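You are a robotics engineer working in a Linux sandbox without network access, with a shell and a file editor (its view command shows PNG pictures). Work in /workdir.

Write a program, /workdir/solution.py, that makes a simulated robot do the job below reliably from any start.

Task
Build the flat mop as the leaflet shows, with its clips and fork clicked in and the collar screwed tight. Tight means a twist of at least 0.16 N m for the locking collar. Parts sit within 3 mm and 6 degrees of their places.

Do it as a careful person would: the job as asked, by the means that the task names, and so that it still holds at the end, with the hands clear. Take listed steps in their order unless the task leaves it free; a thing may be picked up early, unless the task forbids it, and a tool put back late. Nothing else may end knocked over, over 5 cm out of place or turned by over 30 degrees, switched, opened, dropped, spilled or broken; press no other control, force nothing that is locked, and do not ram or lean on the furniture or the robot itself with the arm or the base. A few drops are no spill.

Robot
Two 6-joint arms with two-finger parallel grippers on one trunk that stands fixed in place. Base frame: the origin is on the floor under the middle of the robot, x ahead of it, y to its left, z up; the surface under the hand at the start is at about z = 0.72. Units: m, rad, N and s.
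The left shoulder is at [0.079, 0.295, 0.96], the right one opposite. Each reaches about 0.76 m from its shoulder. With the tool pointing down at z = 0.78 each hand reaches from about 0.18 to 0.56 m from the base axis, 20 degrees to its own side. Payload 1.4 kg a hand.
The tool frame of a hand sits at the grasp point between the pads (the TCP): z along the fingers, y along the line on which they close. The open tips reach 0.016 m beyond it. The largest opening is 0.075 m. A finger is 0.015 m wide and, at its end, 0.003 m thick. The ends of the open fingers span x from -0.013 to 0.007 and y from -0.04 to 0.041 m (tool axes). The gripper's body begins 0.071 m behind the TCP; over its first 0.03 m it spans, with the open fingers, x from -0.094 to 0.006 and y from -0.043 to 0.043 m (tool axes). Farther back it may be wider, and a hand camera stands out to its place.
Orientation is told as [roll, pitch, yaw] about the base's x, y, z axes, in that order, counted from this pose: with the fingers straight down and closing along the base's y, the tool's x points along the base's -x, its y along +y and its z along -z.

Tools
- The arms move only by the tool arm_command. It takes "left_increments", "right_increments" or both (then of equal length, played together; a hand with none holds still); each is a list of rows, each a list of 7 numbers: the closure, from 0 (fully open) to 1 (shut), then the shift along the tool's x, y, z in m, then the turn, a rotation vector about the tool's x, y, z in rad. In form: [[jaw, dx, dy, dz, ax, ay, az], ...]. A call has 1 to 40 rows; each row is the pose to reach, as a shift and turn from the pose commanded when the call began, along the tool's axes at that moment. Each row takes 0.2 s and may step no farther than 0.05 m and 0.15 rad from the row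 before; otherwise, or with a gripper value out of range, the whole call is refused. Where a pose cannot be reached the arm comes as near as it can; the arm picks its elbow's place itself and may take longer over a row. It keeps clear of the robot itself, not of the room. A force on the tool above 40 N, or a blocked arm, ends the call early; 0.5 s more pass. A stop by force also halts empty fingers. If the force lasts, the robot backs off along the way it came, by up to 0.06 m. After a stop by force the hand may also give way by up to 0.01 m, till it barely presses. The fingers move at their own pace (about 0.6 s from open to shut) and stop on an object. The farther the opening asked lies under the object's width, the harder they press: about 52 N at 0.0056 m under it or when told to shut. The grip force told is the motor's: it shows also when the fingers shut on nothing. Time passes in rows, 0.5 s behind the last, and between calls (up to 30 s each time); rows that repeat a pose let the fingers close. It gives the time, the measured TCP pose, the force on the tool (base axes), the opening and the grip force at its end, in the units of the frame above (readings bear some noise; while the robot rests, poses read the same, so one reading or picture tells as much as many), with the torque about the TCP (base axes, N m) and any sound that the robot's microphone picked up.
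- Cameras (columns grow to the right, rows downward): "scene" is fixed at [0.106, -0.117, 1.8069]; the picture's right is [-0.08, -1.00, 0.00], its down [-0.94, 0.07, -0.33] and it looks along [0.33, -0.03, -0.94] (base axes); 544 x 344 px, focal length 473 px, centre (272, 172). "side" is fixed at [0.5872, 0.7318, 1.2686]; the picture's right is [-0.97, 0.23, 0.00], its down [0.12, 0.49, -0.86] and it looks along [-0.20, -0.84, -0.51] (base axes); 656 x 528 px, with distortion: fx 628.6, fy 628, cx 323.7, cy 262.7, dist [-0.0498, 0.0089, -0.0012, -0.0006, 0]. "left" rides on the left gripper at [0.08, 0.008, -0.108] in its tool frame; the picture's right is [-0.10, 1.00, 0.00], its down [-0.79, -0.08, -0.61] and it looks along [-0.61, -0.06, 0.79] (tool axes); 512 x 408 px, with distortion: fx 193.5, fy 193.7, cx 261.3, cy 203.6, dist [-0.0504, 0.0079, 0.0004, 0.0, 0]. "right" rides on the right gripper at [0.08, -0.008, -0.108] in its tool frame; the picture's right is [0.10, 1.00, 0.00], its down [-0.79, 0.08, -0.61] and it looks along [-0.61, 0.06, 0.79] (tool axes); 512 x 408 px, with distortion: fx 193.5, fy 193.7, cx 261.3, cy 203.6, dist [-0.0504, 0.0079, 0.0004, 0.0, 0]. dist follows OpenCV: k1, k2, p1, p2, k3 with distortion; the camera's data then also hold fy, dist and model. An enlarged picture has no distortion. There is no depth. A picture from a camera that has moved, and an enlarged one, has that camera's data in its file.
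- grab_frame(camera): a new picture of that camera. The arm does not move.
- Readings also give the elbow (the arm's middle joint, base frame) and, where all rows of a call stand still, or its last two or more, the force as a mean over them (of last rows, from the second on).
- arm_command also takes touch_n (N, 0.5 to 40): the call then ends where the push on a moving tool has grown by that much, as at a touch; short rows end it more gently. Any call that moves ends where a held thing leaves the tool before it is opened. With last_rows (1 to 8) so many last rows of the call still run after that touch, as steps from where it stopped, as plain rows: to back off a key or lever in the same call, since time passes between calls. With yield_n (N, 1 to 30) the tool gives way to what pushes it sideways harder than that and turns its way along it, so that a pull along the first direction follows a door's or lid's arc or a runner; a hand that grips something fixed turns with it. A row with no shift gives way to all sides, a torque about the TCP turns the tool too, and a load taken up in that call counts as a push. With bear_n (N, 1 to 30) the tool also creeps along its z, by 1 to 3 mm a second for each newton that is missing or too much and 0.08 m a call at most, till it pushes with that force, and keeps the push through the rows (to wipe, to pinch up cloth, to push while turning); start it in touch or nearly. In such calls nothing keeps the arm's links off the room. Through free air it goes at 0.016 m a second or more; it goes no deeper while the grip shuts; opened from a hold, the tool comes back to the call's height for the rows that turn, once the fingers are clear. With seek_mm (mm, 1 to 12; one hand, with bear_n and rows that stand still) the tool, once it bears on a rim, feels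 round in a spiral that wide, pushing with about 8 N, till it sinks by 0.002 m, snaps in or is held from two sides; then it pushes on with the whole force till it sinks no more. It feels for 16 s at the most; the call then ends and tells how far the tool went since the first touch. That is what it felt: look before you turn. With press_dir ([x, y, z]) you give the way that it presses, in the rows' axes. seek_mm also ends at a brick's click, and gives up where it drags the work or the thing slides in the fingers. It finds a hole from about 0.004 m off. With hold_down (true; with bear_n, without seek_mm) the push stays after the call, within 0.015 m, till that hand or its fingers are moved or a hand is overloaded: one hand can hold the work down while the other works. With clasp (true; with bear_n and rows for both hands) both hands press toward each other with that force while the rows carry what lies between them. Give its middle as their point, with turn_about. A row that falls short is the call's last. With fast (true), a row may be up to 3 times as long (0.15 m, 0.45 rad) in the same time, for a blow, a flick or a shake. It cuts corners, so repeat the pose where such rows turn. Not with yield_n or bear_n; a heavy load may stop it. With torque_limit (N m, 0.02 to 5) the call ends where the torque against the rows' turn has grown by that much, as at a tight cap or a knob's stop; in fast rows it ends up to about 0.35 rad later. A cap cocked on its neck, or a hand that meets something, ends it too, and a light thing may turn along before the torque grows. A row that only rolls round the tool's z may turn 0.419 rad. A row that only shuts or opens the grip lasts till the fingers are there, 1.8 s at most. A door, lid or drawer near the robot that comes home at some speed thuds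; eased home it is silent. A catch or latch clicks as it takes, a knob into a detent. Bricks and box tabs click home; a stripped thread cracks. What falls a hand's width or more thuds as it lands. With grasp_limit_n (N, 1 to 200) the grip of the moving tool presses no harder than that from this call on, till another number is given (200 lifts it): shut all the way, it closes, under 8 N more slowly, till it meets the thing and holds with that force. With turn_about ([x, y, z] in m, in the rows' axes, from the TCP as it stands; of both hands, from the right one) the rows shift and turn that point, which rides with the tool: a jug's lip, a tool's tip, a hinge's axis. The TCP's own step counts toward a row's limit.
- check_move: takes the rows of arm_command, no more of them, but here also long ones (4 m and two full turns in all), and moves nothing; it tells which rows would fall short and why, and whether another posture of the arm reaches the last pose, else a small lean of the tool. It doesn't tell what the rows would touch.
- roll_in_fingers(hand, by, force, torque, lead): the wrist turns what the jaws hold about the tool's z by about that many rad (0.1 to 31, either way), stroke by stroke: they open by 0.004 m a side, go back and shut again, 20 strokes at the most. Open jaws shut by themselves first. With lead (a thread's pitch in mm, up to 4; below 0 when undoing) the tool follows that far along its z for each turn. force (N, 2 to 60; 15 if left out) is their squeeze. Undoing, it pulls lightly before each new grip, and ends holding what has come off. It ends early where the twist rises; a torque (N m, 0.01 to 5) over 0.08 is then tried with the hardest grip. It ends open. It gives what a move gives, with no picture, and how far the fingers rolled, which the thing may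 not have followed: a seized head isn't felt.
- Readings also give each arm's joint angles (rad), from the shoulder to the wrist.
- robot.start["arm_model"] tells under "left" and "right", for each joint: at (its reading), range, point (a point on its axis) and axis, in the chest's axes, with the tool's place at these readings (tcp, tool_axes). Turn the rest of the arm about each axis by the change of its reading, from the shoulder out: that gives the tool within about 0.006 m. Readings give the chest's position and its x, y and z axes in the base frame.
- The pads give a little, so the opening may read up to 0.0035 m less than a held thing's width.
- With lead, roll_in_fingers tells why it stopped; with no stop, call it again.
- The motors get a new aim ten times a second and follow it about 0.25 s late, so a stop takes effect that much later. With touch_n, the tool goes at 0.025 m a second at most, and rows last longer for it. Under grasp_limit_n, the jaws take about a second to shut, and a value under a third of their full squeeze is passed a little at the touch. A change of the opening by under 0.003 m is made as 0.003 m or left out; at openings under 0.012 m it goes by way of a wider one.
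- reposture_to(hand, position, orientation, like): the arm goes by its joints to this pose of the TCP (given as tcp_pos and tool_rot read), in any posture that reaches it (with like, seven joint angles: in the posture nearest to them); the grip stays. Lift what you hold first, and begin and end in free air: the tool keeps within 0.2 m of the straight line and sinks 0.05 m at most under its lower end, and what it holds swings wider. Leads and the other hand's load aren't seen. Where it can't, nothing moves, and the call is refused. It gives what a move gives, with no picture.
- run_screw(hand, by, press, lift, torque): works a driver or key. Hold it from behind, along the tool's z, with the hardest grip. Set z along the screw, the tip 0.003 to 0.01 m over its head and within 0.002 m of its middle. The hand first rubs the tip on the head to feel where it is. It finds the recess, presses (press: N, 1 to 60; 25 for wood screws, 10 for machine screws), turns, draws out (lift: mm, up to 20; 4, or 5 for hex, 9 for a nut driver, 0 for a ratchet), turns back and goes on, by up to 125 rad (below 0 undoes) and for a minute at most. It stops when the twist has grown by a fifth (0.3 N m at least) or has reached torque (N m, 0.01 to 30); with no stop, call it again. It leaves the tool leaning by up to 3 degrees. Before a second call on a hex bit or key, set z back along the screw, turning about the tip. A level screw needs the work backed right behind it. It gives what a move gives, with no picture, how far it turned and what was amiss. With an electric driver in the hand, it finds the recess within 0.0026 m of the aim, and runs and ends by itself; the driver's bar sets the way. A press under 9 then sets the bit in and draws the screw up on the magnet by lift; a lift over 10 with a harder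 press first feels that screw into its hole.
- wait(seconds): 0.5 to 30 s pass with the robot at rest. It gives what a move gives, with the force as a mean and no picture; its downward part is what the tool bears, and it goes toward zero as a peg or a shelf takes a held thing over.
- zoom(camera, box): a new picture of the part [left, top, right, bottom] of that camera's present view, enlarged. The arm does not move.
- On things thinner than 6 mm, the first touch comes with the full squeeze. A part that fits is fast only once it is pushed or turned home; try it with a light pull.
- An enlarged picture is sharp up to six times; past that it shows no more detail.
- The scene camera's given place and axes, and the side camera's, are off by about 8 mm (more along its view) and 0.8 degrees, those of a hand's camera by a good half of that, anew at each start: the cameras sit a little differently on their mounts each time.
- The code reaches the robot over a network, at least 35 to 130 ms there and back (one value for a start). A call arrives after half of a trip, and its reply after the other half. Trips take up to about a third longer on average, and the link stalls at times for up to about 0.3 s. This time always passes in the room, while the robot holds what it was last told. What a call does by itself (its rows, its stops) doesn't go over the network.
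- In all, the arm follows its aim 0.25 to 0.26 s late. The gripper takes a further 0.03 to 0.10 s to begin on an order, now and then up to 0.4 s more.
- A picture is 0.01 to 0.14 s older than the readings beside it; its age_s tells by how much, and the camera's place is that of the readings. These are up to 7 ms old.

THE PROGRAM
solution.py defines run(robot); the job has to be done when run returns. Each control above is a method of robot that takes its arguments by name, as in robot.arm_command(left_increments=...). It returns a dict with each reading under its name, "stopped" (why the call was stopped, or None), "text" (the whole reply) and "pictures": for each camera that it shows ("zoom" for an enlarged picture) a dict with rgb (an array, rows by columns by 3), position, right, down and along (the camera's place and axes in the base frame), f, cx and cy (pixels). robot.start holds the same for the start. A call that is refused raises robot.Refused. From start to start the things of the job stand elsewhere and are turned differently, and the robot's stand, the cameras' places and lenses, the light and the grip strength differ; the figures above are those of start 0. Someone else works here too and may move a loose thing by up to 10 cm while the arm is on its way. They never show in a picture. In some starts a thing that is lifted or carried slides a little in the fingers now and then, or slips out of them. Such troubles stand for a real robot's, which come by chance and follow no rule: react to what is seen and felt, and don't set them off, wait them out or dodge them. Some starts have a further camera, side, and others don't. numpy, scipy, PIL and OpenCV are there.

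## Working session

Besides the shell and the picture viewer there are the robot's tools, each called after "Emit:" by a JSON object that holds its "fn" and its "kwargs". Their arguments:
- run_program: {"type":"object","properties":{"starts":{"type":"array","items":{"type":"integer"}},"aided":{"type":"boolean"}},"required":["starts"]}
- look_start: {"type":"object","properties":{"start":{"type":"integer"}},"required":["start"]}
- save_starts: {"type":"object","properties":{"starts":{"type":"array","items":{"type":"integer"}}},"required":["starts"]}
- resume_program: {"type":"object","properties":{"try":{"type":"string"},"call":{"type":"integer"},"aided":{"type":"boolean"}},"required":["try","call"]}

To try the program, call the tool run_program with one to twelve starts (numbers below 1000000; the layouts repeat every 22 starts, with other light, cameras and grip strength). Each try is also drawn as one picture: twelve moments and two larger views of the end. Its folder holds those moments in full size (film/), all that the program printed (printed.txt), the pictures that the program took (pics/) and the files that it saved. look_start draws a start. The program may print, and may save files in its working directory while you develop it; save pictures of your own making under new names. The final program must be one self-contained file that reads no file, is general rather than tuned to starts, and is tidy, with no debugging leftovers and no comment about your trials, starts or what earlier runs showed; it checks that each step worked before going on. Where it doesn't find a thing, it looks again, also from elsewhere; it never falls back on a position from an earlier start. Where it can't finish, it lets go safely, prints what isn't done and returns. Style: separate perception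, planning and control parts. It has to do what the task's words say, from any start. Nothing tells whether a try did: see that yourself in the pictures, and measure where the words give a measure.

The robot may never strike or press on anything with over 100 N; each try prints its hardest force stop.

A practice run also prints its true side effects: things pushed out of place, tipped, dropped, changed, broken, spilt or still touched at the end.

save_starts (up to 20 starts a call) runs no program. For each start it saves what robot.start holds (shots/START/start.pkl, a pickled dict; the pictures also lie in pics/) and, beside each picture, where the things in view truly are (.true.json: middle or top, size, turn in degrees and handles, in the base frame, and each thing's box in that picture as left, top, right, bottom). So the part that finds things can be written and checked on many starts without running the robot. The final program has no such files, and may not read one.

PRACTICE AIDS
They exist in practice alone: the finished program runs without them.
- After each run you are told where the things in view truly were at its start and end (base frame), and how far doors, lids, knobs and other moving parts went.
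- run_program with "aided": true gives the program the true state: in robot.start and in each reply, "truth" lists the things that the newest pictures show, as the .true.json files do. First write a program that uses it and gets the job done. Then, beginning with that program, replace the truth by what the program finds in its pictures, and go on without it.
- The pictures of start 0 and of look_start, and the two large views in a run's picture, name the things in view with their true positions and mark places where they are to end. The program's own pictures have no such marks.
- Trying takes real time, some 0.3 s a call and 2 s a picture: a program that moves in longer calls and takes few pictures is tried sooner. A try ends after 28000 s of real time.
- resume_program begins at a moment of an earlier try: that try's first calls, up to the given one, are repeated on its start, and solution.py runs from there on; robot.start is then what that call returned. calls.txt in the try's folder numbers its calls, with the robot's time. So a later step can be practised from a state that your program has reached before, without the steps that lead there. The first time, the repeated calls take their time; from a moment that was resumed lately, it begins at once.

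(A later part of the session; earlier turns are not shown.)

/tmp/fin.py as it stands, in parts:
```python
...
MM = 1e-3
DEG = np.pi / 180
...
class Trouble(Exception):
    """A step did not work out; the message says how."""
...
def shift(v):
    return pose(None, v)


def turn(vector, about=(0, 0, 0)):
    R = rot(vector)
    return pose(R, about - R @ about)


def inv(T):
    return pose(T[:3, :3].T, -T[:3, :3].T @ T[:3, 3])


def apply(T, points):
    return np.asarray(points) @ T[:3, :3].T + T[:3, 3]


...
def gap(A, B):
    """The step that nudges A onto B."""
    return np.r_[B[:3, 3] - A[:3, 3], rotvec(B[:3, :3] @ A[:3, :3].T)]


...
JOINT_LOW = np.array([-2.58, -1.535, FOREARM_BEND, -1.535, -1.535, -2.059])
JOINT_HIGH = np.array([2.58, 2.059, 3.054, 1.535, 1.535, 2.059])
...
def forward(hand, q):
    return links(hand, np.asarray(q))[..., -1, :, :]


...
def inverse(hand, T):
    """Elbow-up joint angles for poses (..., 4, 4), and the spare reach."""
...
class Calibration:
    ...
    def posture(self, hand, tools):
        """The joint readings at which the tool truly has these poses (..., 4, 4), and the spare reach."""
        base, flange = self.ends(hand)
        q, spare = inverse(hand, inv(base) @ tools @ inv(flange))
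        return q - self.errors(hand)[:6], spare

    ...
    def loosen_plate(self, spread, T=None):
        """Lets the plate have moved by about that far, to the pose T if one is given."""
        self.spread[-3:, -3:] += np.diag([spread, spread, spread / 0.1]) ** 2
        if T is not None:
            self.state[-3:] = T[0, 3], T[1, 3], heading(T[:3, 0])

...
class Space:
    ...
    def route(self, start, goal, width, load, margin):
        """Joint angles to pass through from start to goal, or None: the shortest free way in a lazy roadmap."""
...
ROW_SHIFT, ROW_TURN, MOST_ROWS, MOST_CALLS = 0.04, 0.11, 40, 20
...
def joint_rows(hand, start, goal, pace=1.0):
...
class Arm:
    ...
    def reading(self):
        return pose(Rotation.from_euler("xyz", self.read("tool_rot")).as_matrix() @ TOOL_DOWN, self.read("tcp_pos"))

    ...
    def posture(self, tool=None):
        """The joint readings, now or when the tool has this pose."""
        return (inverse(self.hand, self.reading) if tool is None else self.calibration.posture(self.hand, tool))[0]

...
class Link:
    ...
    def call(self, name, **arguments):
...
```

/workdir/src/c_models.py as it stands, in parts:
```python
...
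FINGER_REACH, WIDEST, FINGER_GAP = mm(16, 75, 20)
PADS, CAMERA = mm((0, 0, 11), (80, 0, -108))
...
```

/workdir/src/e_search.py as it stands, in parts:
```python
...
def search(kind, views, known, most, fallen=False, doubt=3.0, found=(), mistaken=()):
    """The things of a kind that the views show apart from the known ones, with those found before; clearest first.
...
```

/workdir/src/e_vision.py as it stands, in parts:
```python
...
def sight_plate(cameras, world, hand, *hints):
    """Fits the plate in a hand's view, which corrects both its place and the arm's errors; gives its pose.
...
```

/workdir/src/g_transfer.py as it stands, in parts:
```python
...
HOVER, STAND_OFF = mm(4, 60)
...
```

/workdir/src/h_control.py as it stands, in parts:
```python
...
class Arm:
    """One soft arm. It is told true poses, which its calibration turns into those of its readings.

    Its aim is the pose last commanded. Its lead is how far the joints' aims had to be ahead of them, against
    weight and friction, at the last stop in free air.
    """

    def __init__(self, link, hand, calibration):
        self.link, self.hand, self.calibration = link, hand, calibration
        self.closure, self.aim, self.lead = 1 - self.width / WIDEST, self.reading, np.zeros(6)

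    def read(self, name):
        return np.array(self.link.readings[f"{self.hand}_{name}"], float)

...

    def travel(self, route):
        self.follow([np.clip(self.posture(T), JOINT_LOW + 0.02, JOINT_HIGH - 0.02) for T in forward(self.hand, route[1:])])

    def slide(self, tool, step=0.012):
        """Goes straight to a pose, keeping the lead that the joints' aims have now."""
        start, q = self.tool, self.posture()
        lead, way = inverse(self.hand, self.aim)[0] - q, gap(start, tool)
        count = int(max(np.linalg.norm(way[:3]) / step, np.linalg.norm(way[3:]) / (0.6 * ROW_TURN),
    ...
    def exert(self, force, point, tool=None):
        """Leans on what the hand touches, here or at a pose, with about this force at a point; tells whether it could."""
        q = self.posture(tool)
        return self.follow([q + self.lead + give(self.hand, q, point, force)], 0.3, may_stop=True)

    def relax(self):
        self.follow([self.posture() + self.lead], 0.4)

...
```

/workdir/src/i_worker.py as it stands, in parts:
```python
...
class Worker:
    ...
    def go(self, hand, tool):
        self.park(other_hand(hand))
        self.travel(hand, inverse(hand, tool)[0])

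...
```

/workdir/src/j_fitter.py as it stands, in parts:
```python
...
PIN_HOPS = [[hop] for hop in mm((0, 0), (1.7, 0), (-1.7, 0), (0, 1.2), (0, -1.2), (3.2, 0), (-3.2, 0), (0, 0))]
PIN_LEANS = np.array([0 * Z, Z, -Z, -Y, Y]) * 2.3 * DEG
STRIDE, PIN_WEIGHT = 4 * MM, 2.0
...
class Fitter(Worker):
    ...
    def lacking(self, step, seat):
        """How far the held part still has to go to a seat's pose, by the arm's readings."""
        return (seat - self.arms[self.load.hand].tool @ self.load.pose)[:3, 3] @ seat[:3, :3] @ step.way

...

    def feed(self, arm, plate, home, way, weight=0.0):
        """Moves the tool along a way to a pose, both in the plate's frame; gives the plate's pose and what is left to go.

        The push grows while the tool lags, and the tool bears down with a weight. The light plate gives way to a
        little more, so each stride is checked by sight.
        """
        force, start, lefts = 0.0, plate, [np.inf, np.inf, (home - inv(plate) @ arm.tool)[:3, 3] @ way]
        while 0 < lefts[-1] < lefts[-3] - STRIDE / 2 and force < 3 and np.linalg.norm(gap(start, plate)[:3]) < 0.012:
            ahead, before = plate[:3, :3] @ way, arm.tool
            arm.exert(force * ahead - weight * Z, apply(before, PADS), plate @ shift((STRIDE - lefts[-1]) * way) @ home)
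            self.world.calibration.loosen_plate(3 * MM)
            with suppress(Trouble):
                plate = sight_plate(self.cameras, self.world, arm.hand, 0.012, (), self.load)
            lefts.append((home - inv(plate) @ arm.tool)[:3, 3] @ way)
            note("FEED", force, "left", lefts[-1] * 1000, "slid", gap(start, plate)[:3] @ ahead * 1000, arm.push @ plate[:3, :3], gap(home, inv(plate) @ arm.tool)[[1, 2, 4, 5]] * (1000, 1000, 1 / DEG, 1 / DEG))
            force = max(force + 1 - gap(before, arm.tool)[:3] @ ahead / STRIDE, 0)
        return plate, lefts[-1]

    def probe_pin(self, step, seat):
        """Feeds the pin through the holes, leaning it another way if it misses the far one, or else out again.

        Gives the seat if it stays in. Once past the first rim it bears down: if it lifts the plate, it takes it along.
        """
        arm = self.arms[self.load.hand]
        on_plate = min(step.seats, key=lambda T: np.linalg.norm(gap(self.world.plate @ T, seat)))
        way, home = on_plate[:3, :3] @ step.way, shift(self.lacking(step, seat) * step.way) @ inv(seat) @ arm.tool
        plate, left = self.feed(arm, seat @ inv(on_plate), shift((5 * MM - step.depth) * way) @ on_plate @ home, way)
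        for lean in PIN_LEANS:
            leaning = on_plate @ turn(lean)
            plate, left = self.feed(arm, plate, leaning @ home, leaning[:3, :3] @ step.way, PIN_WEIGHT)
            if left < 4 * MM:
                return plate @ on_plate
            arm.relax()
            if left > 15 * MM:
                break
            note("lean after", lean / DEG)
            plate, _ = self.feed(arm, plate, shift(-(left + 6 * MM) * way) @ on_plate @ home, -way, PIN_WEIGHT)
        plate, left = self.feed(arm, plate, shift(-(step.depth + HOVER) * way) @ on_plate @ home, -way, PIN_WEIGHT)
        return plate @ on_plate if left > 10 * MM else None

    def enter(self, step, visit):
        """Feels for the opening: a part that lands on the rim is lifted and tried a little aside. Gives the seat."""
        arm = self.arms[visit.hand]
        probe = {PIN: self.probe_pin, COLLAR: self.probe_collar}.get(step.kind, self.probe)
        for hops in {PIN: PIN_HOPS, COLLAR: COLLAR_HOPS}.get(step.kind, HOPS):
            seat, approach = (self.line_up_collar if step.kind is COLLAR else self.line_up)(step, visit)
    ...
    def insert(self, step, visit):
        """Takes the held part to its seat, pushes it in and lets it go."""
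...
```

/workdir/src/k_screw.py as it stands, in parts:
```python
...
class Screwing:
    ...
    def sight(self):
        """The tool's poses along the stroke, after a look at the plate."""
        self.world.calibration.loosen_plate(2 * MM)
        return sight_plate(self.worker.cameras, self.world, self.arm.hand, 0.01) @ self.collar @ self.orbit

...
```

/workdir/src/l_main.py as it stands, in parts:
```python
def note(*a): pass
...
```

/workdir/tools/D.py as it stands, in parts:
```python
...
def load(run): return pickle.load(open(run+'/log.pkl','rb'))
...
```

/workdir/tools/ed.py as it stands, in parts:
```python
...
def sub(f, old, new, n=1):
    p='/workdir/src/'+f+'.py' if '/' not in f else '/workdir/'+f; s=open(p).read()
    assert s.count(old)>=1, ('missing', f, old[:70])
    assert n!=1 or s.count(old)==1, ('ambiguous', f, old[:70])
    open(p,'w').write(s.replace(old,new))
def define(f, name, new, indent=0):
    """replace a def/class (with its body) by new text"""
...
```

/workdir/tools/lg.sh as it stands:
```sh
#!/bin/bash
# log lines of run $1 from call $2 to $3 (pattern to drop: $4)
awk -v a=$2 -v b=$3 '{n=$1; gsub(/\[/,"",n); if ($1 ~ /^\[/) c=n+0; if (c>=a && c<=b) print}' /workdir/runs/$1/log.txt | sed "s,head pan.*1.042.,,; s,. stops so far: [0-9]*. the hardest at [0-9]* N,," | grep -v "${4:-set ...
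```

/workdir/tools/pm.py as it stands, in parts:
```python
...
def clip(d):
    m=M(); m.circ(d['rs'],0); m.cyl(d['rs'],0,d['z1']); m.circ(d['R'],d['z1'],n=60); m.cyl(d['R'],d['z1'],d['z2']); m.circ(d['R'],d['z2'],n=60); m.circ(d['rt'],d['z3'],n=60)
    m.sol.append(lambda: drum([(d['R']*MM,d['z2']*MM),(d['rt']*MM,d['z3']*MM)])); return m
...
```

```bash
cd /workdir && cat src/e_vision.py | sed -n 95,272p
```

```text
    @property
    def plate(self):
        return self.calibration.plate()

    def built_things(self):
        return [Thing(PLATE, self.plate)] + [Thing(kind, self.plate @ seat) for kind, seat in self.built]

    def fixtures(self):
        return self.built_things() + [thing for thing in (self.stand, self.leaflet) if thing]

    def assembly(self):
        """The shape of the plate with the parts on it; those that may lie loosely only block the view."""
        return sum(((kind.shape if kind in (CLIP, FORK, SOCKET) else kind.shape.faceless(3 * MM)).moved(seat)
                    for kind, seat in self.built), PLATE.shape)

    def free_seats(self, step):
        return [seat for seat in step.seats if not any(seat is taken for _, taken in self.built)]

    def obstacles(self, without=None):
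        solids = [box((-1, -2, 0), (2, self.wall + 0.01, 2)), box((-1, 0.58, 0), (2, 2, 1.05))]
        solids += [solid for thing in self.built_things() for solid in thing.solids]
        solids += [thing.hull.grown(5 * MM) for thing in self.loose if thing is not without]
        return solids + [thing.hull.grown(margin) for thing, margin in ((self.stand, 2 * MM), (self.leaflet, 0.015)) if thing]

    def blockers(self, without=None):
        return [solid for thing in self.fixtures() + self.loose if thing is not without for solid in thing.solids]


@dataclass
class Load:
    """A part in a hand, with its poses: where it lay, and in the tool's frame as last seen and as gripped or slid to."""
    hand: str
    kind: Kind
    width: float
    lay: np.ndarray
    pose: np.ndarray
    gripped: np.ndarray
    troubles: int = 0

    @property
    def cloud(self):
        return apply(self.pose, self.kind.cloud)

    @property
    def grasp(self):
        return Grasp(inv(self.pose), self.width)


def find_plate(cameras, world, name):
    """The pose of the plate, with what is built on it, wherever a camera sees it."""
    assembly, fits = copy(PLATE), []
    assembly.shape = world.assembly()
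    for place in [world.plate[:3, 3]] * bool(world.built) + teal_patches(cameras.balance(name)):
        poses = [PLATE.twin_near(T, world.plate) for T in rest_poses(PLATE, place)]
        fits.append(find_near(assembly, poses, cameras.look(name, around(place, 0.19)), 0.06, 10))
        if fits[-1].score > SURE:
            break
    best = max(fits, key=lambda fit: fit.score, default=NO_FIT)
    if best.score < LIKELY:
        raise Trouble("the plate is not in sight")
    return best.pose


def fit_plate(cameras, world, hand, radius=0.0, close_ups=(), load=None):
    """Fits the plate in a hand's view; with a radius, it is first searched for that far around its last place."""
    arm, T = cameras.arms[hand], world.plate
    views = [cameras.look(hand, np.vstack([around(corner, 0.01 + radius) for corner in world.built_things()[0].hull.corners])),
             *close_ups]
    things = world.loose + [world.stand] + [load and Thing(load.kind, arm.tool @ load.pose)]
    blockers = [solid for thing in things if thing for solid in thing.solids]
    shape, starts = world.assembly(), [T]
    if radius:
        turned, grain = [T @ turn(Z * a * radius) for a in (-4, -2, 0, 2, 4)], max(3 * MM, radius / 6)
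        starts += match(shape, turned, disc(radius, grain), views[0], grain, blockers, keep=2)
    if radius > 0.02:
        starts.append(find_near(PLATE, turned[1:4], views[0], radius, 10, blockers).pose)
    fit = max((fit_edges(shape, T, views, belief(0.01, 0.05), 4 * MM, blockers) for T in starts), key=lambda fit: fit.score)
    if fit.score < 0.45:
        raise Trouble("the plate is not where it was")
    return fit


def sight_plate(cameras, world, hand, *hints):
    """Fits the plate in a hand's view, which corrects both its place and the arm's errors; gives its pose.

    What this view tells little about is taken from the earlier ones.
    """
    arm, fit = cameras.arms[hand], fit_plate(cameras, world, hand, *hints)
    in_tool = inv(arm.tool) @ fit.pose
    world.calibration.update(hand, arm.reading, fit)
    seen, known = arm.tool @ in_tool, belief(1.2 * MM, 0.3 * DEG)
    step = np.linalg.solve(fit.information / 4 + known, known @ gap(seen, world.plate))
    note("   fused", step[:3] * 1000, step[3:] / DEG, "of", gap(seen, world.plate)[:3] * 1000)
    return nudge(seen, step)


def sight_load(view, tool, load, blockers=()):
    """The load as a view shows it in the fingers, where it may have slid or, if nothing else fits, swung far."""
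    pads, held = tool @ shift(PADS), shift(-PADS) @ load.gripped
    shape = load.kind.shape.moved(held)
    prior = belief(mm(1.5, 0.5, 1.5), 0.5 * DEG, tool[:3, :3])
    fit = kept = fit_edges(shape, tool @ load.pose @ inv(held), [view], prior, 2.5 * MM, blockers, pads)
    prior = belief(mm(3, 0.5, 3), np.array([0.7, 2, 0.7]) * DEG, tool[:3, :3])
    for swings in ((0,), range(-42, 43, 6)):
        swung = [pads @ turn(Y * a * DEG) for a in swings]
        starts = match(shape, swung, disc(0.014, 2 * MM, tool[:3, 0], tool[:3, 2]), view, 2 * MM, blockers)
        slid = max((fit_edges(shape, T, [view], prior, 3 * MM, blockers) for T in starts),
                   key=lambda fit: fit.score, default=kept)
        note("   slid?", kept.score, slid.score, gap(pads, slid.pose)[:3] @ tool[:3, :3] * 1000, gap(pads, slid.pose)[3:] @ tool[:3, 1] / DEG)
        agreeing = slid.support * slid.count / (fit.support * fit.count + 1e-9)
        if slid.score > fit.score + 0.18 and agreeing > 1 or slid.score > fit.score and agreeing > 1.5:
            fit = slid
        if fit.score > 0.45 and fit.count > 25:
            break
    if fit.score < 0.25:
        raise Trouble(f"the {load.kind.name} is not seen in the fingers")
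    seen = inv(tool) @ fit.pose @ held
    return replace(load, pose=seen, gripped=load.gripped if fit is kept else seen)


def sight_thing(cameras, world, hand, thing, radius):
    """The pose of a loose thing within the radius of its last place, and the hand's view that shows it.

    The socket looks much the same after a quarter turn, and is taken to be turned as before.
    """
    kind, blockers = thing.kind, world.blockers(thing)
    view = cameras.look(hand, np.vstack([around(corner, radius + 0.005) for corner in thing.hull.corners]))
    lean = 2 * DEG if kind is TUBE else 0.6 * DEG
    prior = belief((0.02, 0.02, 2.5 * MM), (lean, lean, 0.3))
    turns = (0,) if not kind.period and thing.pose[2, 2] > 0.9 else (-10, 0, 10)
    poses = [turn(Z * a * DEG, thing.middle) @ thing.pose for a in turns]
    fits = [fit_edges(kind.shape, T, [view], prior, 3 * MM, blockers)
            for T in match(kind.shape, poses, disc(radius, 2 * MM), view, 2 * MM, blockers, keep=2)]
    if kind is not TUBE and all(fit.score < 0.7 for fit in fits):
        fits.append(find_near(kind, rest_poses(kind, thing.middle, 1), view, radius, 2, blockers))
    fit = max(fits, key=lambda fit: fit.score, default=NO_FIT)
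    if fit.score < 0.8 and floor_at([Thing(PLATE, world.plate)], thing.hull.corners[:, None] + ring(0.01, 0, 6)).any():
        leaning = find_leaning(kind, thing.pose, view, radius, blockers)
        fit = leaning if leaning.score > fit.score + 0.1 else fit
    if fit.score < LIKELY:
        raise Trouble(f"the {kind.name} is not where it was")
    if kind is SOCKET and abs(fit.pose[:3, 0] @ thing.pose[:3, 0]) < 0.7:
        fit = fit_edges(kind.shape, fit.pose @ QUARTER_TURN, [view], prior, 2 * MM, blockers)
    return fit.pose, view


def sight_tube(view, foot, blockers):
    """The pose of the tube, which leans by its play over the pose of its foot."""
    fits = []
    for T in match(TUBE.shape, [foot], disc(0.02, 1.5 * MM), view, 1.5 * MM, blockers):
        T = pose(align(Z, apply(T, TUBE_LENGTH * Z) - foot[:3, 3]) @ foot[:3, :3], foot[:3, 3])
        fits.append(fit_edges(TUBE.shape, T, [view], belief(1.5 * MM, 4 * DEG), 2 * MM, blockers, foot))
    fit = max(fits, key=lambda fit: fit.score, default=NO_FIT)
    if fit.score < LIKELY or angle(fit.pose[:3, 2], Z) > 5 * DEG:
        raise Trouble("the tube is not seen in the socket")
    return fit.pose


def sight_knob(view, place):
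    """Where the end of the tube's knob is, near a place under the collar; or None."""
    shape, prior = knob_shape(), belief(mm(5, 5, 1), 0.2 * DEG)
    starts = match(shape, [shift(place)], disc(7 * MM, 1 * MM), view, 1 * MM)
    fit = max((fit_edges(shape, T, [view], prior, 1.5 * MM) for T in starts), key=lambda fit: fit.support, default=NO_FIT)
    return fit.pose[:3, 3] if fit.support > 0.7 else None


def sight_seated(view, step, seat, blockers):
    """The fit of a part in its seat or anywhere on the last of its way there."""
    kind, way = step.kind, seat[:3, :3] @ step.way
    rolled = [seat @ turn(X * a * DEG) for a in (range(-40, 41, 10) if kind is PIN else [0])]
    starts = match(kind.shape, rolled, np.outer(np.arange(-min(step.depth, 0.04), 2 * MM, 1.5 * MM), way), view, 1.5 * MM, blockers)
    shifts, turns = ((3, 0.8, 0.8), (10, 2, 2)) if kind is PIN else ((2, 2, 2), (2, 2, 2))
    prior = belief(mm(*shifts), np.array(turns) * DEG, seat[:3, :3])
    fit = fit_edges(kind.shape, seat, [view], prior, 2.5 * MM, blockers)
    for T in starts:
        other = fit_edges(kind.shape, T, [view], prior, 2.5 * MM, blockers)
        fit = other if other.score > fit.score + 0.05 else fit
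    return fit
```

```bash
cd /workdir && grep -h "out of reach" runs/05[0-4]*/log.txt runs/04*/log.txt | cut -c1-420 | sed 's/head pan.*1.042.//' | awk 'NR%12==1' | head -30; grep -c "out of reach" runs/054*/log.txt; cat tools/x_debug.py | head -120
```

```text
[278 41s]   cmd left 6 {} F [-2.1  3.5 14.2] T [ 0.01 -0.22  0.02] w 42.7 | left hand out of reach, approached as far as the arm can: row 2 (row 2: the arm would meet the robot's body; short by 0.006 m and 0.017 rad)
[964 117s]   cmd right 10 {} F [0.4 1.2 1. ] T [-0.02 -0.02 -0.04] w 58.6 | right hand out of reach, approached as far as the arm can: row 8 (row 8: joint 4 at its end (1 is at the shoulder); short by 0.004 m and 0.0 rad)
runs/054_start35/log.txt:0
runs/054_start36/log.txt:3
runs/054_start37/log.txt:0
runs/054_start38/log.txt:0
runs/054_start39/log.txt:0
runs/054_start40/log.txt:0
runs/054_start41/log.txt:0
runs/054_start44/log.txt:7
import pickle, time, os, sys, traceback, json
np.set_printoptions(precision=2, suppress=True, linewidth=200)
_LOG = open('log.txt', 'w'); _N = [0]; _W = [None]; _TRUTH = {}; _FITS = []
def note(*a):
    print('[%d %.0fs]' % (_N[0], time.process_time()), *[('%.3f' % x if isinstance(x, float) else x) for x in a], file=_LOG, flush=True)
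_call = Link.call
def _logged(self, name, **kw):
    _N[0] += 1
    r = _call(self, name, **kw)
    for t in r.get('truth', []):
        if 'size' in t: _TRUTH.setdefault(t['name'], []).append((_N[0], t))
    if name != 'zoom':
        h = 'left' if 'left_increments' in kw else 'right'
        opts = {k: v for k, v in kw.items() if 'increments' not in k}
        txt = r['text']; lines = [l for l in txt.split('\n') if 'out of reach' in l or not l.startswith(('left', 'right', 'time', 'chest', 'head', 'stops so'))]
        rows = kw.get(h + '_increments', [])
        if opts or r['stopped'] or len(rows) == 1 or lines:
            note('  cmd', h, len(rows), {k: (np.round(v, 2) if isinstance(v, list) else v) for k, v in opts.items()}, 'F', np.array(r[h + '_wrist_force']), 'T', np.array(r[h + '_torque']), 'w %.1f' % (r[h + '_gripper_width'] * 1000), '|', ' / '.join(lines)[:400])
    return r
Link.call = _logged
KN={'mop plate':PLATE,'cloth clip':CLIP,'swivel fork':FORK,'handle socket':SOCKET,'pivot pin':PIN,'handle tube':TUBE,'locking collar':COLLAR,'handle stand':STAND}
def _truth(kind, middle):
    name = [n for n, k in KN.items() if k is kind]
    ts = _TRUTH.get(name[0], []) if name else []
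    if not ts: return ''
    ts = [t for n, t in ts if n >= ts[-1][0] - (8 if kind is CLIP else 0)]
    t = min(ts[::-1], key=lambda t: np.linalg.norm(t['centre'] - middle))
    return 'err %s true %s yaw %s tilt %s' % (((middle - t['centre']) * 1000).round(1), t['centre'], t['yaw'], t['tilt'])
def _save(view, shape, T, txt, blockers=()):
    im = ((np.clip(view.image, 0, 255) / 255) ** 0.65 * 255).astype(np.uint8)
    e = visible_edges(shape, T, view, blockers)
    for p, w in zip(e.uv, e.weight): cv2.circle(im, (int(round(p[0])), int(round(p[1]))), 1, (0, 255, 0) if w == 1 else (255, 0, 255), -1)
    cv2.putText(im, txt, (4, 22), 0, 0.7, (255, 255, 0), 2)
    cv2.imwrite('fit_%03d_%s.jpg' % (_N[0], txt.split()[0]), im[..., ::-1])
def _plain(x):
    if isinstance(x, View): return dict(_view=cv2.imencode('.png', x.rgb)[1], camera=x.camera, f=x.f, centre=x.centre, chroma=x.table_chroma, blockers=_plain(x.blockers))
    if isinstance(x, Solid): return dict(_solid=x.corners.astype(np.float32), planes=x.planes.astype(np.float32))
    if isinstance(x, (list, tuple)): return [_plain(y) for y in x]
    return x
_vinit = View.__init__
def _vkeep(self, rgb, *a, **k): _vinit(self, rgb, *a, **k); self.rgb = rgb
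View.__init__ = _vkeep
def _record(tag, **k):
    os.makedirs('rec', exist_ok=True); pickle.dump({n: _plain(v) for n, v in k.items()}, open('rec/%03d_%s.pkl' % (_N[0], tag), 'wb'))
_fit = fit_edges
def fit_edges(shape, T, views, *a, **k):
    f = _fit(shape, T, views, *a, **k); _FITS.append((f, shape, views)); del _FITS[:-40]; return f
def _wrap(name, last=False):
    inner = globals()[name]
    def outer(*a, **k):
        del _FITS[:]
        res = None
        try:
            res = inner(*a, **k); return res
        finally:
            if _FITS:
                f, shape, views = _FITS[-1] if last else max(_FITS, key=lambda x: x[0].score)
                if name == 'sight_load':
                    _record('load', view=a[0], tool=a[1], kind=a[2].kind.name, pose=a[2].pose, gripped=a[2].gripped, width=a[2].width, blockers=a[3], result=res and res.pose, truth=_truth(a[2].kind, apply(a[1] @ a[2].pose, a[2].kind.middle)))
                    if res is not None: f = min((x[0] for x in _FITS), key=lambda f: np.abs(inv(a[1]) @ f.pose @ shift(-PADS) @ a[2].gripped - res.pose).max())
                if name == 'sight_thing':
                    _record('thing', view=views[0], kind=a[3].kind.name, pose=a[3].pose, result=f.pose, blockers=a[1].blockers(a[3]), truth=_truth(a[3].kind, apply(f.pose, a[3].kind.middle)))
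                    if res is not None: f = min((x[0] for x in _FITS), key=lambda f: np.abs(f.pose - res[0]).max())
                txt = '%s %.2f %.2f n%d' % (name.split('_')[1], f.support, f.colour, f.count)
                _save(views[-1], shape, f.pose, txt)
                extra = ''
                if name == 'sight_thing': extra = a[3].kind.name + ' ' + _truth(a[3].kind, apply(f.pose, a[3].kind.middle)) + ' yaw %.1f' % np.degrees(heading(f.pose[:3, 0]))
                if name == 'sight_tube': extra = gap(a[1], f.pose)[3:] / DEG; _record('tube', view=a[0], foot=a[1], blockers=a[2])
                if name == 'fit_plate': extra = _truth(PLATE, apply(f.pose, PLATE.middle)) + ' yaw %.1f' % np.degrees(heading(f.pose[:3, 0]))
                if name == 'sight_load': extra = gap(a[1] @ shift(PADS), f.pose); extra = str(np.r_[extra[:3] @ a[1][:3, :3] * 1000, extra[3:] @ a[1][:3, :3] / DEG]) + ' ' + _truth(a[2].kind, apply(f.pose @ shift(-PADS) @ a[2].gripped, a[2].kind.middle))
                note(' ', txt, extra)
    globals()[name] = outer
_wrap('sight_thing'); _wrap('sight_tube'); _wrap('fit_plate'); _wrap('sight_load'); _wrap('find_plate'); _wrap('fit_fingertips')
_first = Transfer.first_visit
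def _first_logged(self, *a, **k):
    v = _first(self, *a, **k)
    note('plan', ','.join(u.hand[0] + '%d' % (np.degrees(np.arccos(-u.tool[2, 2].clip(-1, 1))) * np.sign(-u.tool[2, 0])) for u in self.chain), 'cost', float(self.total), 'at', v.tool[:3, 3], 'crooked' * (v.station.cost > 0), 'spare %.0f' % (1000 * self.spaces[0].calibration.posture(v.hand, v.tool)[1]))
    return v
Transfer.first_visit = _first_logged
_survey = Worker.survey
def _survey_logged(self, *a, **k):
    try: return _survey(self, *a, **k)
    finally:
        for t in self.world.loose + [self.world.stand, self.world.leaflet]:
            if t: note('  found', t.kind.name, t.score, t.middle, _truth(t.kind, t.middle))
        note('  wall', self.world.wall)
Worker.survey = _survey_logged
_KINDS = [PLATE, LEAFLET, STAND, CLIP, FORK, SOCKET, PIN, TUBE, COLLAR]
def checkpoint(w, tag):
    wd = w.world; th = lambda t: t and (_KINDS.index(t.kind), t.pose, t.score, t.out)
    seats = [s for st in STEPS for s in st.seats]
    d = dict(n=_N[0], state=wd.calibration.state, spread=wd.calibration.spread, built=[(_KINDS.index(k), [i for i, s in enumerate(seats) if s is T][0]) for k, T in wd.built],
             loose=[th(t) for t in wd.loose], stand=th(wd.stand), leaflet=th(wd.leaflet), bare=wd.bare, wall=wd.wall, mounts=w.cameras.mounts, chromas=w.cameras.chromas,
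             lenses={k: dict(v, rgb=np.zeros(v['rgb'].shape, bool)) for k, v in w.cameras.lenses.items()}, closure={h: a.closure for h, a in w.arms.items()}, aim={h: a.aim for h, a in w.arms.items()},
             load=w.load and (w.load.hand, _KINDS.index(w.load.kind), w.load.width, w.load.lay, w.load.pose, w.load.gripped), last=w.last and (STEPS.index(w.last.step), 0, 0, 0, w.link.latched, w.last.secured), latched=w.link.latched)
    import gzip; pickle.dump(d, gzip.open('ck_%03d.pkl' % _N[0], 'wb')); note('CHECKPOINT', tag)
def restore(robot, path):
    import gzip; d = pickle.load(gzip.open(path)); robot.start['pictures'] = d['lenses']; w = globals().get('Builder', Fitter)(robot); wd = w.world; _N[0] = d['n']
    th = lambda t: t and Thing(_KINDS[t[0]], *t[1:], *([0.06 * Z] * (len(t) == 3 and _KINDS[t[0]] is TUBE))); seats = [s for st in STEPS for s in st.seats]
    wd.calibration.state, wd.calibration.spread = d['state'], d['spread']; wd.built = [(_KINDS[k], seats[i]) for k, i in d['built']]
    wd.loose = [th(t) for t in d['loose']]; wd.stand, wd.leaflet, wd.bare, wd.wall = th(d['stand']), th(d['leaflet']), d['bare'], d['wall']
    w.cameras.mounts, w.cameras.chromas = d['mounts'], d['chromas']
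    for h, a in w.arms.items(): a.closure = d['closure'][h]; a.aim = d.get('aim', {}).get(h, a.aim)
    l = d['load']
    if l: w.load = Load(l[0], _KINDS[l[1]], l[2], *([np.eye(4)] * (len(l) == 5)), *l[3:])
    l = d.get('last')
    if l and wd.built: w.last = Fitting(STEPS[l[0]], wd.built[-1][1], l[5])
    w.link.latched = d.get('latched', True)
    w.awake = True
    return w
def guarded(f):
    def run(robot):
        try: f(robot)
        except Exception as e:
            note(traceback.format_exc()[-1500:]); _print('ended:', repr(e)[:150])
        note('END')
    return run

def _seated(view, step, T, fit, others):
    _save(view, step.kind.shape, fit.pose, 'seated %.2f' % fit.score, others); _record('seated', view=view, kind=step.kind.name, T=T, result=fit.pose, blockers=others)
```

```bash
cd /workdir && grep -h "out of reach" runs/0[2-5]*/log.txt | sed 's/head pan.*1.042.//' | sed 's/ F .* w / /' | cut -c1-400 | tail -32; tools/lg.sh 054_start36 262 300 "settle\|CHECKPOINT\|fused" 220 | head -60
```

```text
[886 75s]   cmd right 10 {} 59.3 | right hand out of reach, approached as far as the arm can: row 5 (row 5: joint 4 at its end (1 is at the shoulder); short by 0.008 m and 0.0 rad)
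[301 50s]   cmd right 18 {} 44.5 | right hand out of reach, approached as far as the arm can: row 11 (row 11: the arm would meet the robot's body; short by 0.011 m and 0.14 rad)
[1109 53s]   cmd right 10 {} 58.8 | right hand out of reach, approached as far as the arm can: row 5 (row 5: joint 6 at its end (1 is at the shoulder); short by 0.008 m and 0.017 rad)
[924 128s]   cmd right 13 {} 54.9 | right hand out of reach, approached as far as the arm can: row 2 (row 2: the arm would meet the robot's body; short by 0.007 m and 0.105 rad)
[964 117s]   cmd right 10 {} 58.6 | right hand out of reach, approached as far as the arm can: row 8 (row 8: joint 4 at its end (1 is at the shoulder); short by 0.004 m and 0.0 rad)
[969 118s]   cmd right 15 {} 58.6 | right hand out of reach, approached as far as the arm can: row 11 (row 11: the arm would meet the robot's body; short by 0.007 m and 0.105 rad)
[278 41s]   cmd left 6 {} 42.7 | left hand out of reach, approached as far as the arm can: row 2 (row 2: the arm would meet the robot's body; short by 0.006 m and 0.017 rad)
[279 41s]   cmd left 14 {} 42.7 | left hand out of reach, approached as far as the arm can: row 1 (row 1: the arm would meet the robot's body; short by 0.006 m and 0.017 rad)
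[282 41s]   cmd left 10 {} 58.8 | left hand out of reach, approached as far as the arm can: row 2 (row 2: the arm would meet the robot's body; short by 0.005 m and 0.0 rad)
[543 90s]   cmd right 14 {} 32.2 | right hand out of reach, approached as far as the arm can: row 10 (row 10: the arm would meet the robot's body; short by 0.004 m and 0.07 rad)
[577 97s]   cmd right 14 {} 32.2 | right hand out of reach, approached as far as the arm can: row 10 (row 10: the arm would meet the robot's body; short by 0.004 m and 0.087 rad)
[579 97s]   cmd right 19 {} 32.2 | right hand out of reach, approached as far as the arm can: row 2 (row 2: the arm would meet the robot's body; short by 0.008 m and 0.157 rad)
[609 103s]   cmd right 14 {} 32.2 | right hand out of reach, approached as far as the arm can: row 10 (row 10: the arm would meet the robot's body; short by 0.003 m and 0.07 rad)
[611 104s]   cmd right 18 {} 32.2 | right hand out of reach, approached as far as the arm can: row 1 (row 1: the arm would meet the robot's body; short by 0.005 m and 0.052 rad)
[613 104s]   cmd right 13 {} 32.2 | right hand out of reach, approached as far as the arm can: row 1 (row 1: the arm would meet the robot's body; short by 0.002 m and 0.052 rad)
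[647 111s]   cmd right 17 {} 32.2 | right hand out of reach, approached as far as the arm can: row 12 (row 12: the arm would meet the robot's body; short by 0.003 m and 0.052 rad)
[262] slid? 0.437 0.626 [-2.41 0.04 5.03] -2.850
[262] load 0.89 0.51 n125 [-2.41 0.04 5.03 0.06 -2.85 0.18] err [-2.1 0.2 0.5] true [0.362, -0.063, 0.759] yaw 101.0 tilt 3
[263] plate 0.87 0.98 n222 err [-2. -0.5 0.6] true [0.361, -0.062, 0.729] yaw 101.0 tilt 0 yaw 100.9
[263] line 1 [0.35 -0.18 -4.89] [0.41 -2.59 0.09]
[267] lead [-3.92 6.55 -1.59 -5.58 -11.65 -1.04] run [1. -1. 1. 1. 1. 1.] q [-1.19 0.89 1.67 0.43 -0.66 1.84] [-0.09 -0.93 -0.2]
[268] slid? 0.539 0.664 [0.59 0.28 -1.06] -2.466
[268] load 0.77 0.50 n125 [-0.31 0.07 -0.88 0.07 -0.2 0.] err [-3.4 -0.9 1.4] true [0.361, -0.062, 0.763] yaw 101.0 tilt 4
[269] plate 0.89 0.98 n218 err [-2.5 -1.1 0.3] true [0.361, -0.062, 0.729] yaw 101.0 tilt 0 yaw 100.9
[269] line 2 [-0.3 -0.99 0.16] [0.12 -0.24 -0.11]
[270] lead [-3.2 4.31 -2.29 -2.92 -10.15 0.71] run [1. -1. 1. 1. 1. 1.] q [-1.19 0.89 1.67 0.42 -0.66 1.85] [-0.06 -0.8 0.49]
[271] slid? 0.548 0.669 [0.6 0.3 -1.07] -2.483
[271] load 0.79 0.49 n124 [-0.39 0.08 -0.86 0.05 -0.13 0.08] err [-2.8 -0.8 1.1] true [0.361, -0.062, 0.762] yaw 101.0 tilt 3
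[272] plate 0.89 0.97 n218 err [-2.4 -0.9 0.2] true [0.361, -0.062, 0.729] yaw 101.0 tilt 0 yaw 101.0
[272] line 3 [-0.16 -0.33 -0.96] [-0.05 0.11 0.05]
[273] IN fork entered 5.684 of 12.000 [-0.1 0.5 -0.6]
[274] nudged 6.923 [0.4 -1.7 -4.1]
[275] LACK 1.268 [1.3 1.2 -6.]
[276] PRESS 9 [358.52 -61.77 760.49] [0.7 0.9 -8.5] False
[277] PRESS 14 [356.94 -61.94 758.99] [0.3 -1.2 -13.6] False
[278] cmd left 6 {} F [-2.1 3.5 14.2] T [0.01 -0.22 0.02] w 42.7 | left hand out of reach, approached as far as the arm can: row 2 (row 2: the arm would meet the robot's body; short by 0.006 m and 0.017 rad)
[278] PRESS 18 [357.26 -60.81 758.46] [2.1 -3.5 -14.2] False
[279] cmd left 14 {} F [-0.7 2.5 14.9] T [-0.02 -0.03 0.] w 42.7 | left hand out of reach, approached as far as the arm can: row 1 (row 1: the arm would meet the robot's body; short by 0.006 m and 0.017 rad)
[279] PRESS 22 [357.17 -61.21 758.77] [0.7 -2.5 -14.9] False
[281] cmd left 1 {} F [-1.6 2.6 12.4] T [-0.24 -0.03 -0.16] w 58.6 | 
[282] cmd left 10 {} F [1.8 -1.5 6.5] T [-0.09 -0.17 0.05] w 58.8 | left hand out of reach, approached as far as the arm can: row 2 (row 2: the arm would meet the robot's body; short by 0.005 m and 0.0 rad)
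[283] plate 0.87 0.94 n228 err [-4.6 0.2 -2.7] true [0.361, -0.062, 0.729] yaw 101.0 tilt 0 yaw 100.5
[284] SEATED fork [-0.22 0.01 1.8 0.17 -0.33 0.45] 0.592 err [-4.4 1.2 -3.2] true [0.361, -0.063, 0.752] yaw 101.0 tilt 0
[287] cmd right 1 {} F [0.2 -0.4 0.] T [-0.01 -0.01 0.02] w 31.2 | 
[290] lead [-2.24 4.23 4.86 -4.22 -2.28 -3.6] run [1. -1. -1. 1. 1. 1.] q [0.63 0.7 1.55 0.88 -0.02 0.43] [-0.66 -1.27 -2.59]
[291] plate 0.08 0.26 n239 err [-25.8 -68.5 1.9] true [0.388, 0.009, 0.729] yaw 109.0 tilt 0 yaw 99.0
[291] PRINT Trouble: the plate is not where it was.
[291] TROUBLE the plate is not where it was 
[298] plate 0.67 0.93 n279 
[300] plate 0.60 0.89 n246 err [-1.6 -0.7 -0.4] true [0.388, 0.009, 0.729] yaw 109.0 tilt 0 yaw 109.3
```

```bash
cd /workdir && cp -r src src_bak_054 && cat tools/ed.py && cat > /tmp/e1.py <<'E'
import sys; sys.path.insert(0,'tools')
from ed import *
sub('h_control', '''    Its aim is the pose last commanded. Its lead is how far the joints' aims had to be ahead of them, against
    weight and friction, at the last stop in free air.
''', '''    Its aim is the pose last commanded, which is only guessed after a call that has stopped or fallen short. Its
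    lead is how far the joints' aims had to be ahead of them, against weight and friction, at the last stop in free air.
''')
sub('h_control', '''        self.closure, self.aim, self.lead = 1 - self.width / WIDEST, self.reading, np.zeros(6)
''', '''        self.closure, self.lead = 1 - self.width / WIDEST, np.zeros(6)
        self.aim, self.guessed = self.reading, False
''')
define('h_control', 'play', '''
def play(self, aims, leaning=False):
    """Runs through the aims in as many calls as they need. An arm that leans may end early, and tells if it did not."""
    for _ in range(MOST_CALLS):
        steps = inv(self.aim) @ np.array(aims[:MOST_ROWS])
        turns = Rotation.from_matrix(steps[:, :3, :3]).as_rotvec()
        count = np.argmax(np.r_[np.linalg.norm(turns, axis=1), np.inf] > 2)
        rows = np.c_[np.full(len(steps), np.clip(self.closure, 0, 1)), steps[:, :3, 3], turns][:count]
        reply = self.link.call("arm_command", **{f"{self.hand}_increments": rows.tolist()})
        stopped, short = reply["stopped"], re.search(r"out of reach.*?row (\\d+)", reply["text"])
        played, aims = aims[:count], aims[count:]
        self.aim = played[-1]
        if stopped or short:
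            self.aim, self.guessed = played[int(short[1]) - 1] if leaning and not stopped else self.reading, True
            if leaning:
                return False
            if stopped:
                raise Trouble(f"the {self.hand} arm {stopped}")
            aims = aims and joint_rows(self.hand, self.posture(), inverse(self.hand, aims[0])[0]) + aims[1:]
        if not aims:
            return True
    raise Trouble(f"the {self.hand} arm does not get there")
''', 4)
define('h_control', 'follow', '''
def follow(self, postures, pace=1.0, leaning=False):
    postures = [inverse(self.hand, self.aim)[0], *postures]
    aims = [T for a, b in zip(postures, postures[1:]) for T in joint_rows(self.hand, a, b, pace)]
    return self.play(aims + aims[-1:] * 2, leaning)
''', 4)
define('h_control', 'travel', '''
def travel(self, route):
    """Follows a route through free air, where the aim is known to lie by the reading."""
    if self.guessed:
        self.aim, self.guessed = self.reading, False
    self.follow([np.clip(self.posture(T), JOINT_LOW + 0.02, JOINT_HIGH - 0.02) for T in forward(self.hand, route[1:])])
''', 4)
sub('h_control', 'may_stop=True', 'leaning=True')
E
python /tmp/e1.py; grep -n "may_stop" src/*.py tools/*.py; cat src/k_screw.py; grep -n "class Thing" -A32 src/e_search.py src/d_perception.py src/c_models.py | cut -d- -f2- | head -50
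```

```text
import re
def sub(f, old, new, n=1):
    p='/workdir/src/'+f+'.py' if '/' not in f else '/workdir/'+f; s=open(p).read()
    assert s.count(old)>=1, ('missing', f, old[:70])
    assert n!=1 or s.count(old)==1, ('ambiguous', f, old[:70])
    open(p,'w').write(s.replace(old,new))
def define(f, name, new, indent=0):
    """replace a def/class (with its body) by new text"""
    p='/workdir/src/'+f+'.py' if '/' not in f else '/workdir/'+f; L=open(p).read().split('\n'); pre=' '*indent
    idx=[i for i,l in enumerate(L) if re.match(pre+r'(def|class) '+name+r'\b',l)]
    assert len(idx)==1,(f,name,idx)
    i=idx[0]; j=i+1
    while j<len(L) and (not L[j].strip() or L[j].startswith(pre+' ')): j+=1
    while not L[j-1].strip(): j-=1
    if not new.strip():
        while j<len(L) and not L[j].strip(): j+=1
        L[i:j]=[]
    else: L[i:j]=new.strip('\n').split('\n')
    open(p,'w').write('\n'.join(L))
# =============================================================================
# Control: screwing the collar tight
# =============================================================================

SCREW_PRESS, MOST_TURNS = 5.0, 6
USUAL_FRICTION, TWIST_RISING, TWIST_AIM = 0.1, 0.09, 0.225


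class Screwing:
    """Strokes of one hand round the tube. The first is made in the air, to learn what the aims must lead by.

    The torque read during the free strokes is the joints' friction; what comes on top of it is the collar's twist.
    """

    def __init__(self, worker):
        self.worker, self.world = worker, worker.world
        self.collar = COLLAR_SEAT @ shift(5 * MM * Z)
        hand, self.orbit = plan_orbit(self.world, self.world.plate @ self.collar)
        self.arm, self.leads, self.friction = worker.arms[hand], [], []
        self.approach = None

    def sight(self):
        """The tool's poses along the stroke, after a look at the plate."""
        self.world.calibration.loosen_plate(2 * MM)
        return sight_plate(self.worker.cameras, self.world, self.arm.hand, 0.01) @ self.collar @ self.orbit

    def rehearse(self):
        arm, tools = self.arm, self.world.plate @ self.collar @ self.orbit
        self.worker.park(other_hand(arm.hand))
        arm.open_to(COLLAR_WIDTH + FINGER_GAP + 8 * MM)
        self.worker.go(arm.hand, tools[0] @ shift(-0.04 * Z))
        tools = self.sight()
        arm.slide(tools[0], 0.006)
        self.approach = Approach(arm, tools[0], tools[1, :3, 3] - tools[0, :3, 3])
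        self.approach.settle(tools[0], 1 * MM)
        self.leads = [self.approach.leads[-1]]
        for tool in tools[1:]:
            aim = arm.posture(tool) + np.mean(self.leads[-2:], axis=0)
            arm.play([forward(arm.hand, aim)] * 3)
            self.leads.append(aim - arm.posture())
        sight_plate(self.worker.cameras, self.world, arm.hand, 0.01)
        self.turn_back(tools)

    def turn_back(self, tools):
        self.arm.follow([self.arm.posture(tool) for tool in (*tools[::-4], tools[0])])

    def stroke(self):
        """Grips the collar, turns it as far as the hand can and lets it go; gives its twist if it has got tight."""
        arm, link, tools = self.arm, self.worker.link, self.sight()
        self.approach.settle(tools[0], 0.8 * MM)
        centre, marks = apply(tools[0], PADS), np.arange(len(tools))
        aims = np.array([q + lead + give(arm.hand, q, centre, -SCREW_PRESS * Z)
                         for q, lead in zip(map(arm.posture, tools), self.leads)])
        friction = np.mean(self.friction or [np.full(len(marks), USUAL_FRICTION)], axis=0)
        friction = np.convolve(np.pad(friction, 2, "edge"), np.ones(5) / 5, "valid")
        torques, twists, at = [], [0.0], 0.0
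        try:
            arm.open_to(0)
            if abs(arm.width + 1.5 * MM - COLLAR_WIDTH) > 3 * MM:
                raise Trouble("the fingers missed the collar")
            self.refasten()
            arm.follow([aims[0]], 0.3)
            latched = link.latched
            while at < marks[-1] - 0.01 and np.mean(twists[-3:]) < TWIST_AIM and link.latched >= latched:
                at = min(at + (1 / 3 if max(twists[-2:]) > TWIST_RISING or at < 0.9 else 1), marks[-1])
                arm.play([forward(arm.hand, [np.interp(at, marks, column) for column in aims.T])] * 4)
                arm.lead = self.leads[round(at)]
                lever = np.cross(arm.tool[:3, 3] - centre, arm.read("wrist_force"))
                torques.append((at, arm.read("torque")[2] + lever[2]))
                twists.append(torques[-1][1] - np.interp(at, marks, friction))
                _turned(self, at, torques[-1][1], twists[-1], centre)
            twist, enough = (max(twists[-3:]), 2 * TWIST_RISING) if link.latched < latched else (np.mean(twists[-3:]), TWIST_AIM)
            self.refasten()
        finally:
            arm.relax()
            arm.open_to(COLLAR_WIDTH + FINGER_GAP)
        if not self.friction or max(np.convolve(twists, np.ones(3) / 3)) < TWIST_RISING:
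            self.friction.append(np.interp(marks, *np.transpose(torques)))
        self.turn_back(tools[:int(at) + 1])
        return twist if twist >= enough else None

    def refasten(self):
        """If the fork has been heard to come loose, presses it back in through the gripped collar."""
        if not self.worker.link.latched:
            self.arm.relax()
            self.worker.bear(self.arm, PADS, (8, 14, 18, 22))

    def run(self):
        """Turns the collar till it is tight."""
        self.rehearse()
        try:
            for _ in range(int(MOST_TURNS * 60 / (len(self.orbit) - 1)) + 1):
                twist = self.stroke()
                if twist:
                    print(f"The collar has taken a twist of {twist:.2f} N m.")
                    return
            raise Trouble("the collar does not get tight")
        finally:
            self.arm.slide(self.arm.tool @ shift(-0.045 * Z), 0.006)
src/e_search.py:14:class Thing:
15-    """A thing with its pose, how well the pictures bore that out, and the shift that frees it of where it is."""
16-    kind: Kind
17-    pose: np.ndarray
18-    score: float = 1.0
19-    out: np.ndarray = field(default_factory=lambda: 0.03 * Z)
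20-
21-    @property
22-    def middle(self):
23-        return apply(self.pose, self.kind.middle)
24-
25-    @property
26-    def hull(self):
27-        return self.kind.hull.moved(self.pose)
28-
29-    @property
30-    def solids(self):
31-        return [solid.moved(self.pose) for solid in self.kind.shape.solids]
32-
33-
34-def from_above(view, image, height):
35-    """An image of the view laid out on the table's grid at a height, and the cells that the view shows."""
36-    points = np.dstack([GRID, np.full(GRID.shape[:2], TABLE_Z + height)])
37-    uv = view.project(points)
38-    shown = view.shows(uv) & ((points - view.eye) @ view.camera[:3, 2] > 0.03)
39-    return sample(image, uv) * shown, shown
40-
41-
42-def blobs(kind, view, known, most, fallen=False):
43-    """Places where the view shows a patch of the part's colour and about its size, each after its clearness.
44-
45-    The tube's patch is its knob, which is told from dark lines by having nothing dark around it.
46-    """
```

```bash
cd /workdir && cp src_bak_054/h_control.py src/ && python - <<'E'
s=open('tools/ed.py').read()
s=s.replace("    else: L[i:j]=new.strip('\\n').split('\\n')","    else:\n        new=new.strip('\\n')\n        if indent and not new.startswith(' '): new='\\n'.join(pre+l if l else l for l in new.split('\\n'))\n        L[i:j]=new.split('\\n')")
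open('tools/ed.py','w').write(s)
E
python /tmp/e1.py && cat > /tmp/e2.py <<'E'
import sys; sys.path.insert(0,'tools')
from ed import *
define('j_fitter', 'feed', '''
def feed(self, arm, plate, home, way, weight=0.0):
    """Moves the tool along a way to a pose, both in the plate's frame; gives the plate's pose and what is left to go.

    The tool bears down with a weight, and its push grows while it lags. The light plate gives way to a little
    more, so each stride is checked by sight.
    """
    force, plates, lefts = weight / 2, [plate] * 2, [np.inf, (home - inv(plate) @ arm.tool)[:3, 3] @ way]
    while lefts[-1] > 0 and force < 3 + weight / 2 and np.linalg.norm(gap(plates[0], plate)[:3]) < 0.012:
        ahead, before = plate[:3, :3] @ way, arm.tool
        arm.exert(force * ahead - weight * Z, apply(before, PADS), plate @ shift((STRIDE - lefts[-1]) * way) @ home)
        self.world.calibration.loosen_plate(3 * MM)
        with suppress(Trouble):
            plate = sight_plate(self.cameras, self.world, arm.hand, 0.012, (), self.load)
        plates.append(plate)
        lefts.append((home - inv(plate) @ arm.tool)[:3, 3] @ way)
        note("FEED", force, "left", lefts[-1] * 1000, "slid", gap(plates[0], plate)[:3] @ ahead * 1000, arm.push @ plate[:3, :3], gap(home, inv(plate) @ arm.tool)[[1, 2, 4, 5]] * (1000, 1000, 1 / DEG, 1 / DEG))
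        force = max(force + 1 - gap(before, arm.tool)[:3] @ ahead / STRIDE, 0)
        dragged = gap(plates[-3], plate)[:3] @ ahead > 0.7 * STRIDE
        if lefts[-3] - lefts[-1] < STRIDE / 2 and (dragged or force > 1.6 * weight or lefts[-1] < STRIDE):
            break
    return plate, lefts[-1]
''', 4)
define('j_fitter', 'probe_pin', '''
def probe_pin(self, step, seat):
    """Feeds the pin through the holes, leaning it another way if it misses the far one or sticks, or else out again.

    Gives the seat if it stays in. Once past the first rim it bears down: if it lifts the plate, it takes it along.
    """
    arm = self.arms[self.load.hand]
    on_plate = min(step.seats, key=lambda T: np.linalg.norm(gap(self.world.plate @ T, seat)))
    way, home = on_plate[:3, :3] @ step.way, shift(self.lacking(step, seat) * step.way) @ inv(seat) @ arm.tool
    outside = shift(-(step.depth + HOVER) * way) @ on_plate @ home
    plate, left = self.feed(arm, seat @ inv(on_plate), shift((HOVER + 5 * MM) * way) @ outside, way)
    if left > 3 * MM:
        return None
    for lean in PIN_LEANS:
        leaning = on_plate @ turn(lean)
        plate, left = self.feed(arm, plate, leaning @ home, leaning[:3, :3] @ step.way, PIN_WEIGHT)
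        if left < 4 * MM:
            return plate @ on_plate
        arm.relax()
        note("lean after", lean / DEG)
        leaving = left > 15 * MM or lean is PIN_LEANS[-1]
        back = outside if leaving else shift(-(left + 6 * MM) * way) @ on_plate @ home
        plate, left = self.feed(arm, plate, back, -way, PIN_WEIGHT)
        if leaving and left < HOVER + 3 * MM:
            return None
    return plate @ on_plate
''', 4)
sub('j_fitter', "PIN_LEANS = np.array([0 * Z, Z, -Z, -Y, Y]) * 2.3 * DEG", "PIN_LEANS = [axis * 2.3 * DEG for axis in (0 * Z, Z, -Z, -Y, Y)]")
E
python /tmp/e2.py; grep -n "def match" -A32 src/d_perception.py
```

```text
231:def match(shape, poses, offsets, view, grain, blockers=(), keep=3):
232-    """The few poses, each shifted by one of the offsets, that look most like the view, for a grid of that grain."""
233-    blur = max(0.55 * grain * view.scale(apply(poses[0], shape.corners.mean(axis=0))), 0.7)
234-    edge_field = cv2.GaussianBlur(view.edge_field, (0, 0), blur) * max(1.0, 1.3 * blur)
235-    ranked = []
236-    for T in poses:
237-        edges = visible_edges(shape, T, view, blockers, most=140)
238-        skin, colours = visible_skin(shape, T, view, blockers, most=50)
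239-        if len(edges.points) < 12 or not len(skin) or not edges.outline.any():
240-            continue
241-        doubled = np.c_[edges.across[:, 0] ** 2 - edges.across[:, 1] ** 2, 2 * edges.across.prod(axis=1)]
242-        beside = (edges.points + (edges.outside - edges.points) * grain / (2 * MM))[edges.outline][::2]
243-        on_edges, inside, outside = (view.project(apply(T, points)[:, None] + offsets)
244-                                     for points in (edges.points, skin, beside))
245-        lines = np.minimum((sample(edge_field, on_edges) * doubled[:, None]).sum(axis=2), 1)
246-        merit = (edges.weight @ (lines * view.shows(on_edges, 0)) / edges.weight.sum()
247-                 + (view.like(colours, inside) * view.shows(inside, 0)).mean(axis=0)
248-                 - 0.7 * view.like(edges.colour[edges.outline][::2], outside).mean(axis=0))
249-        ranked += [(merit[k], shift(offsets[k]) @ T) for k in np.argsort(-merit)[:6]]
250-    best = []
251-    for _, T in sorted(ranked, key=lambda item: -item[0]):
252-        steps = [gap(T, other) for other in best]
253-        if all(np.linalg.norm(step[:3]) > 2.5 * grain or np.linalg.norm(step[3:]) > 0.4 for step in steps):
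254-            best.append(T)
255-            if len(best) == keep:
256-                break
257-    return best
258-
259-
260-def disc(radius, grain, u=X, v=Y):
261-    """Offsets on a grid in the plane of u and v."""
262-    steps = np.arange(-int(radius / grain), int(radius / grain) + 1) * grain
263-    a, b = (column.ravel() for column in np.meshgrid(steps, steps))
```

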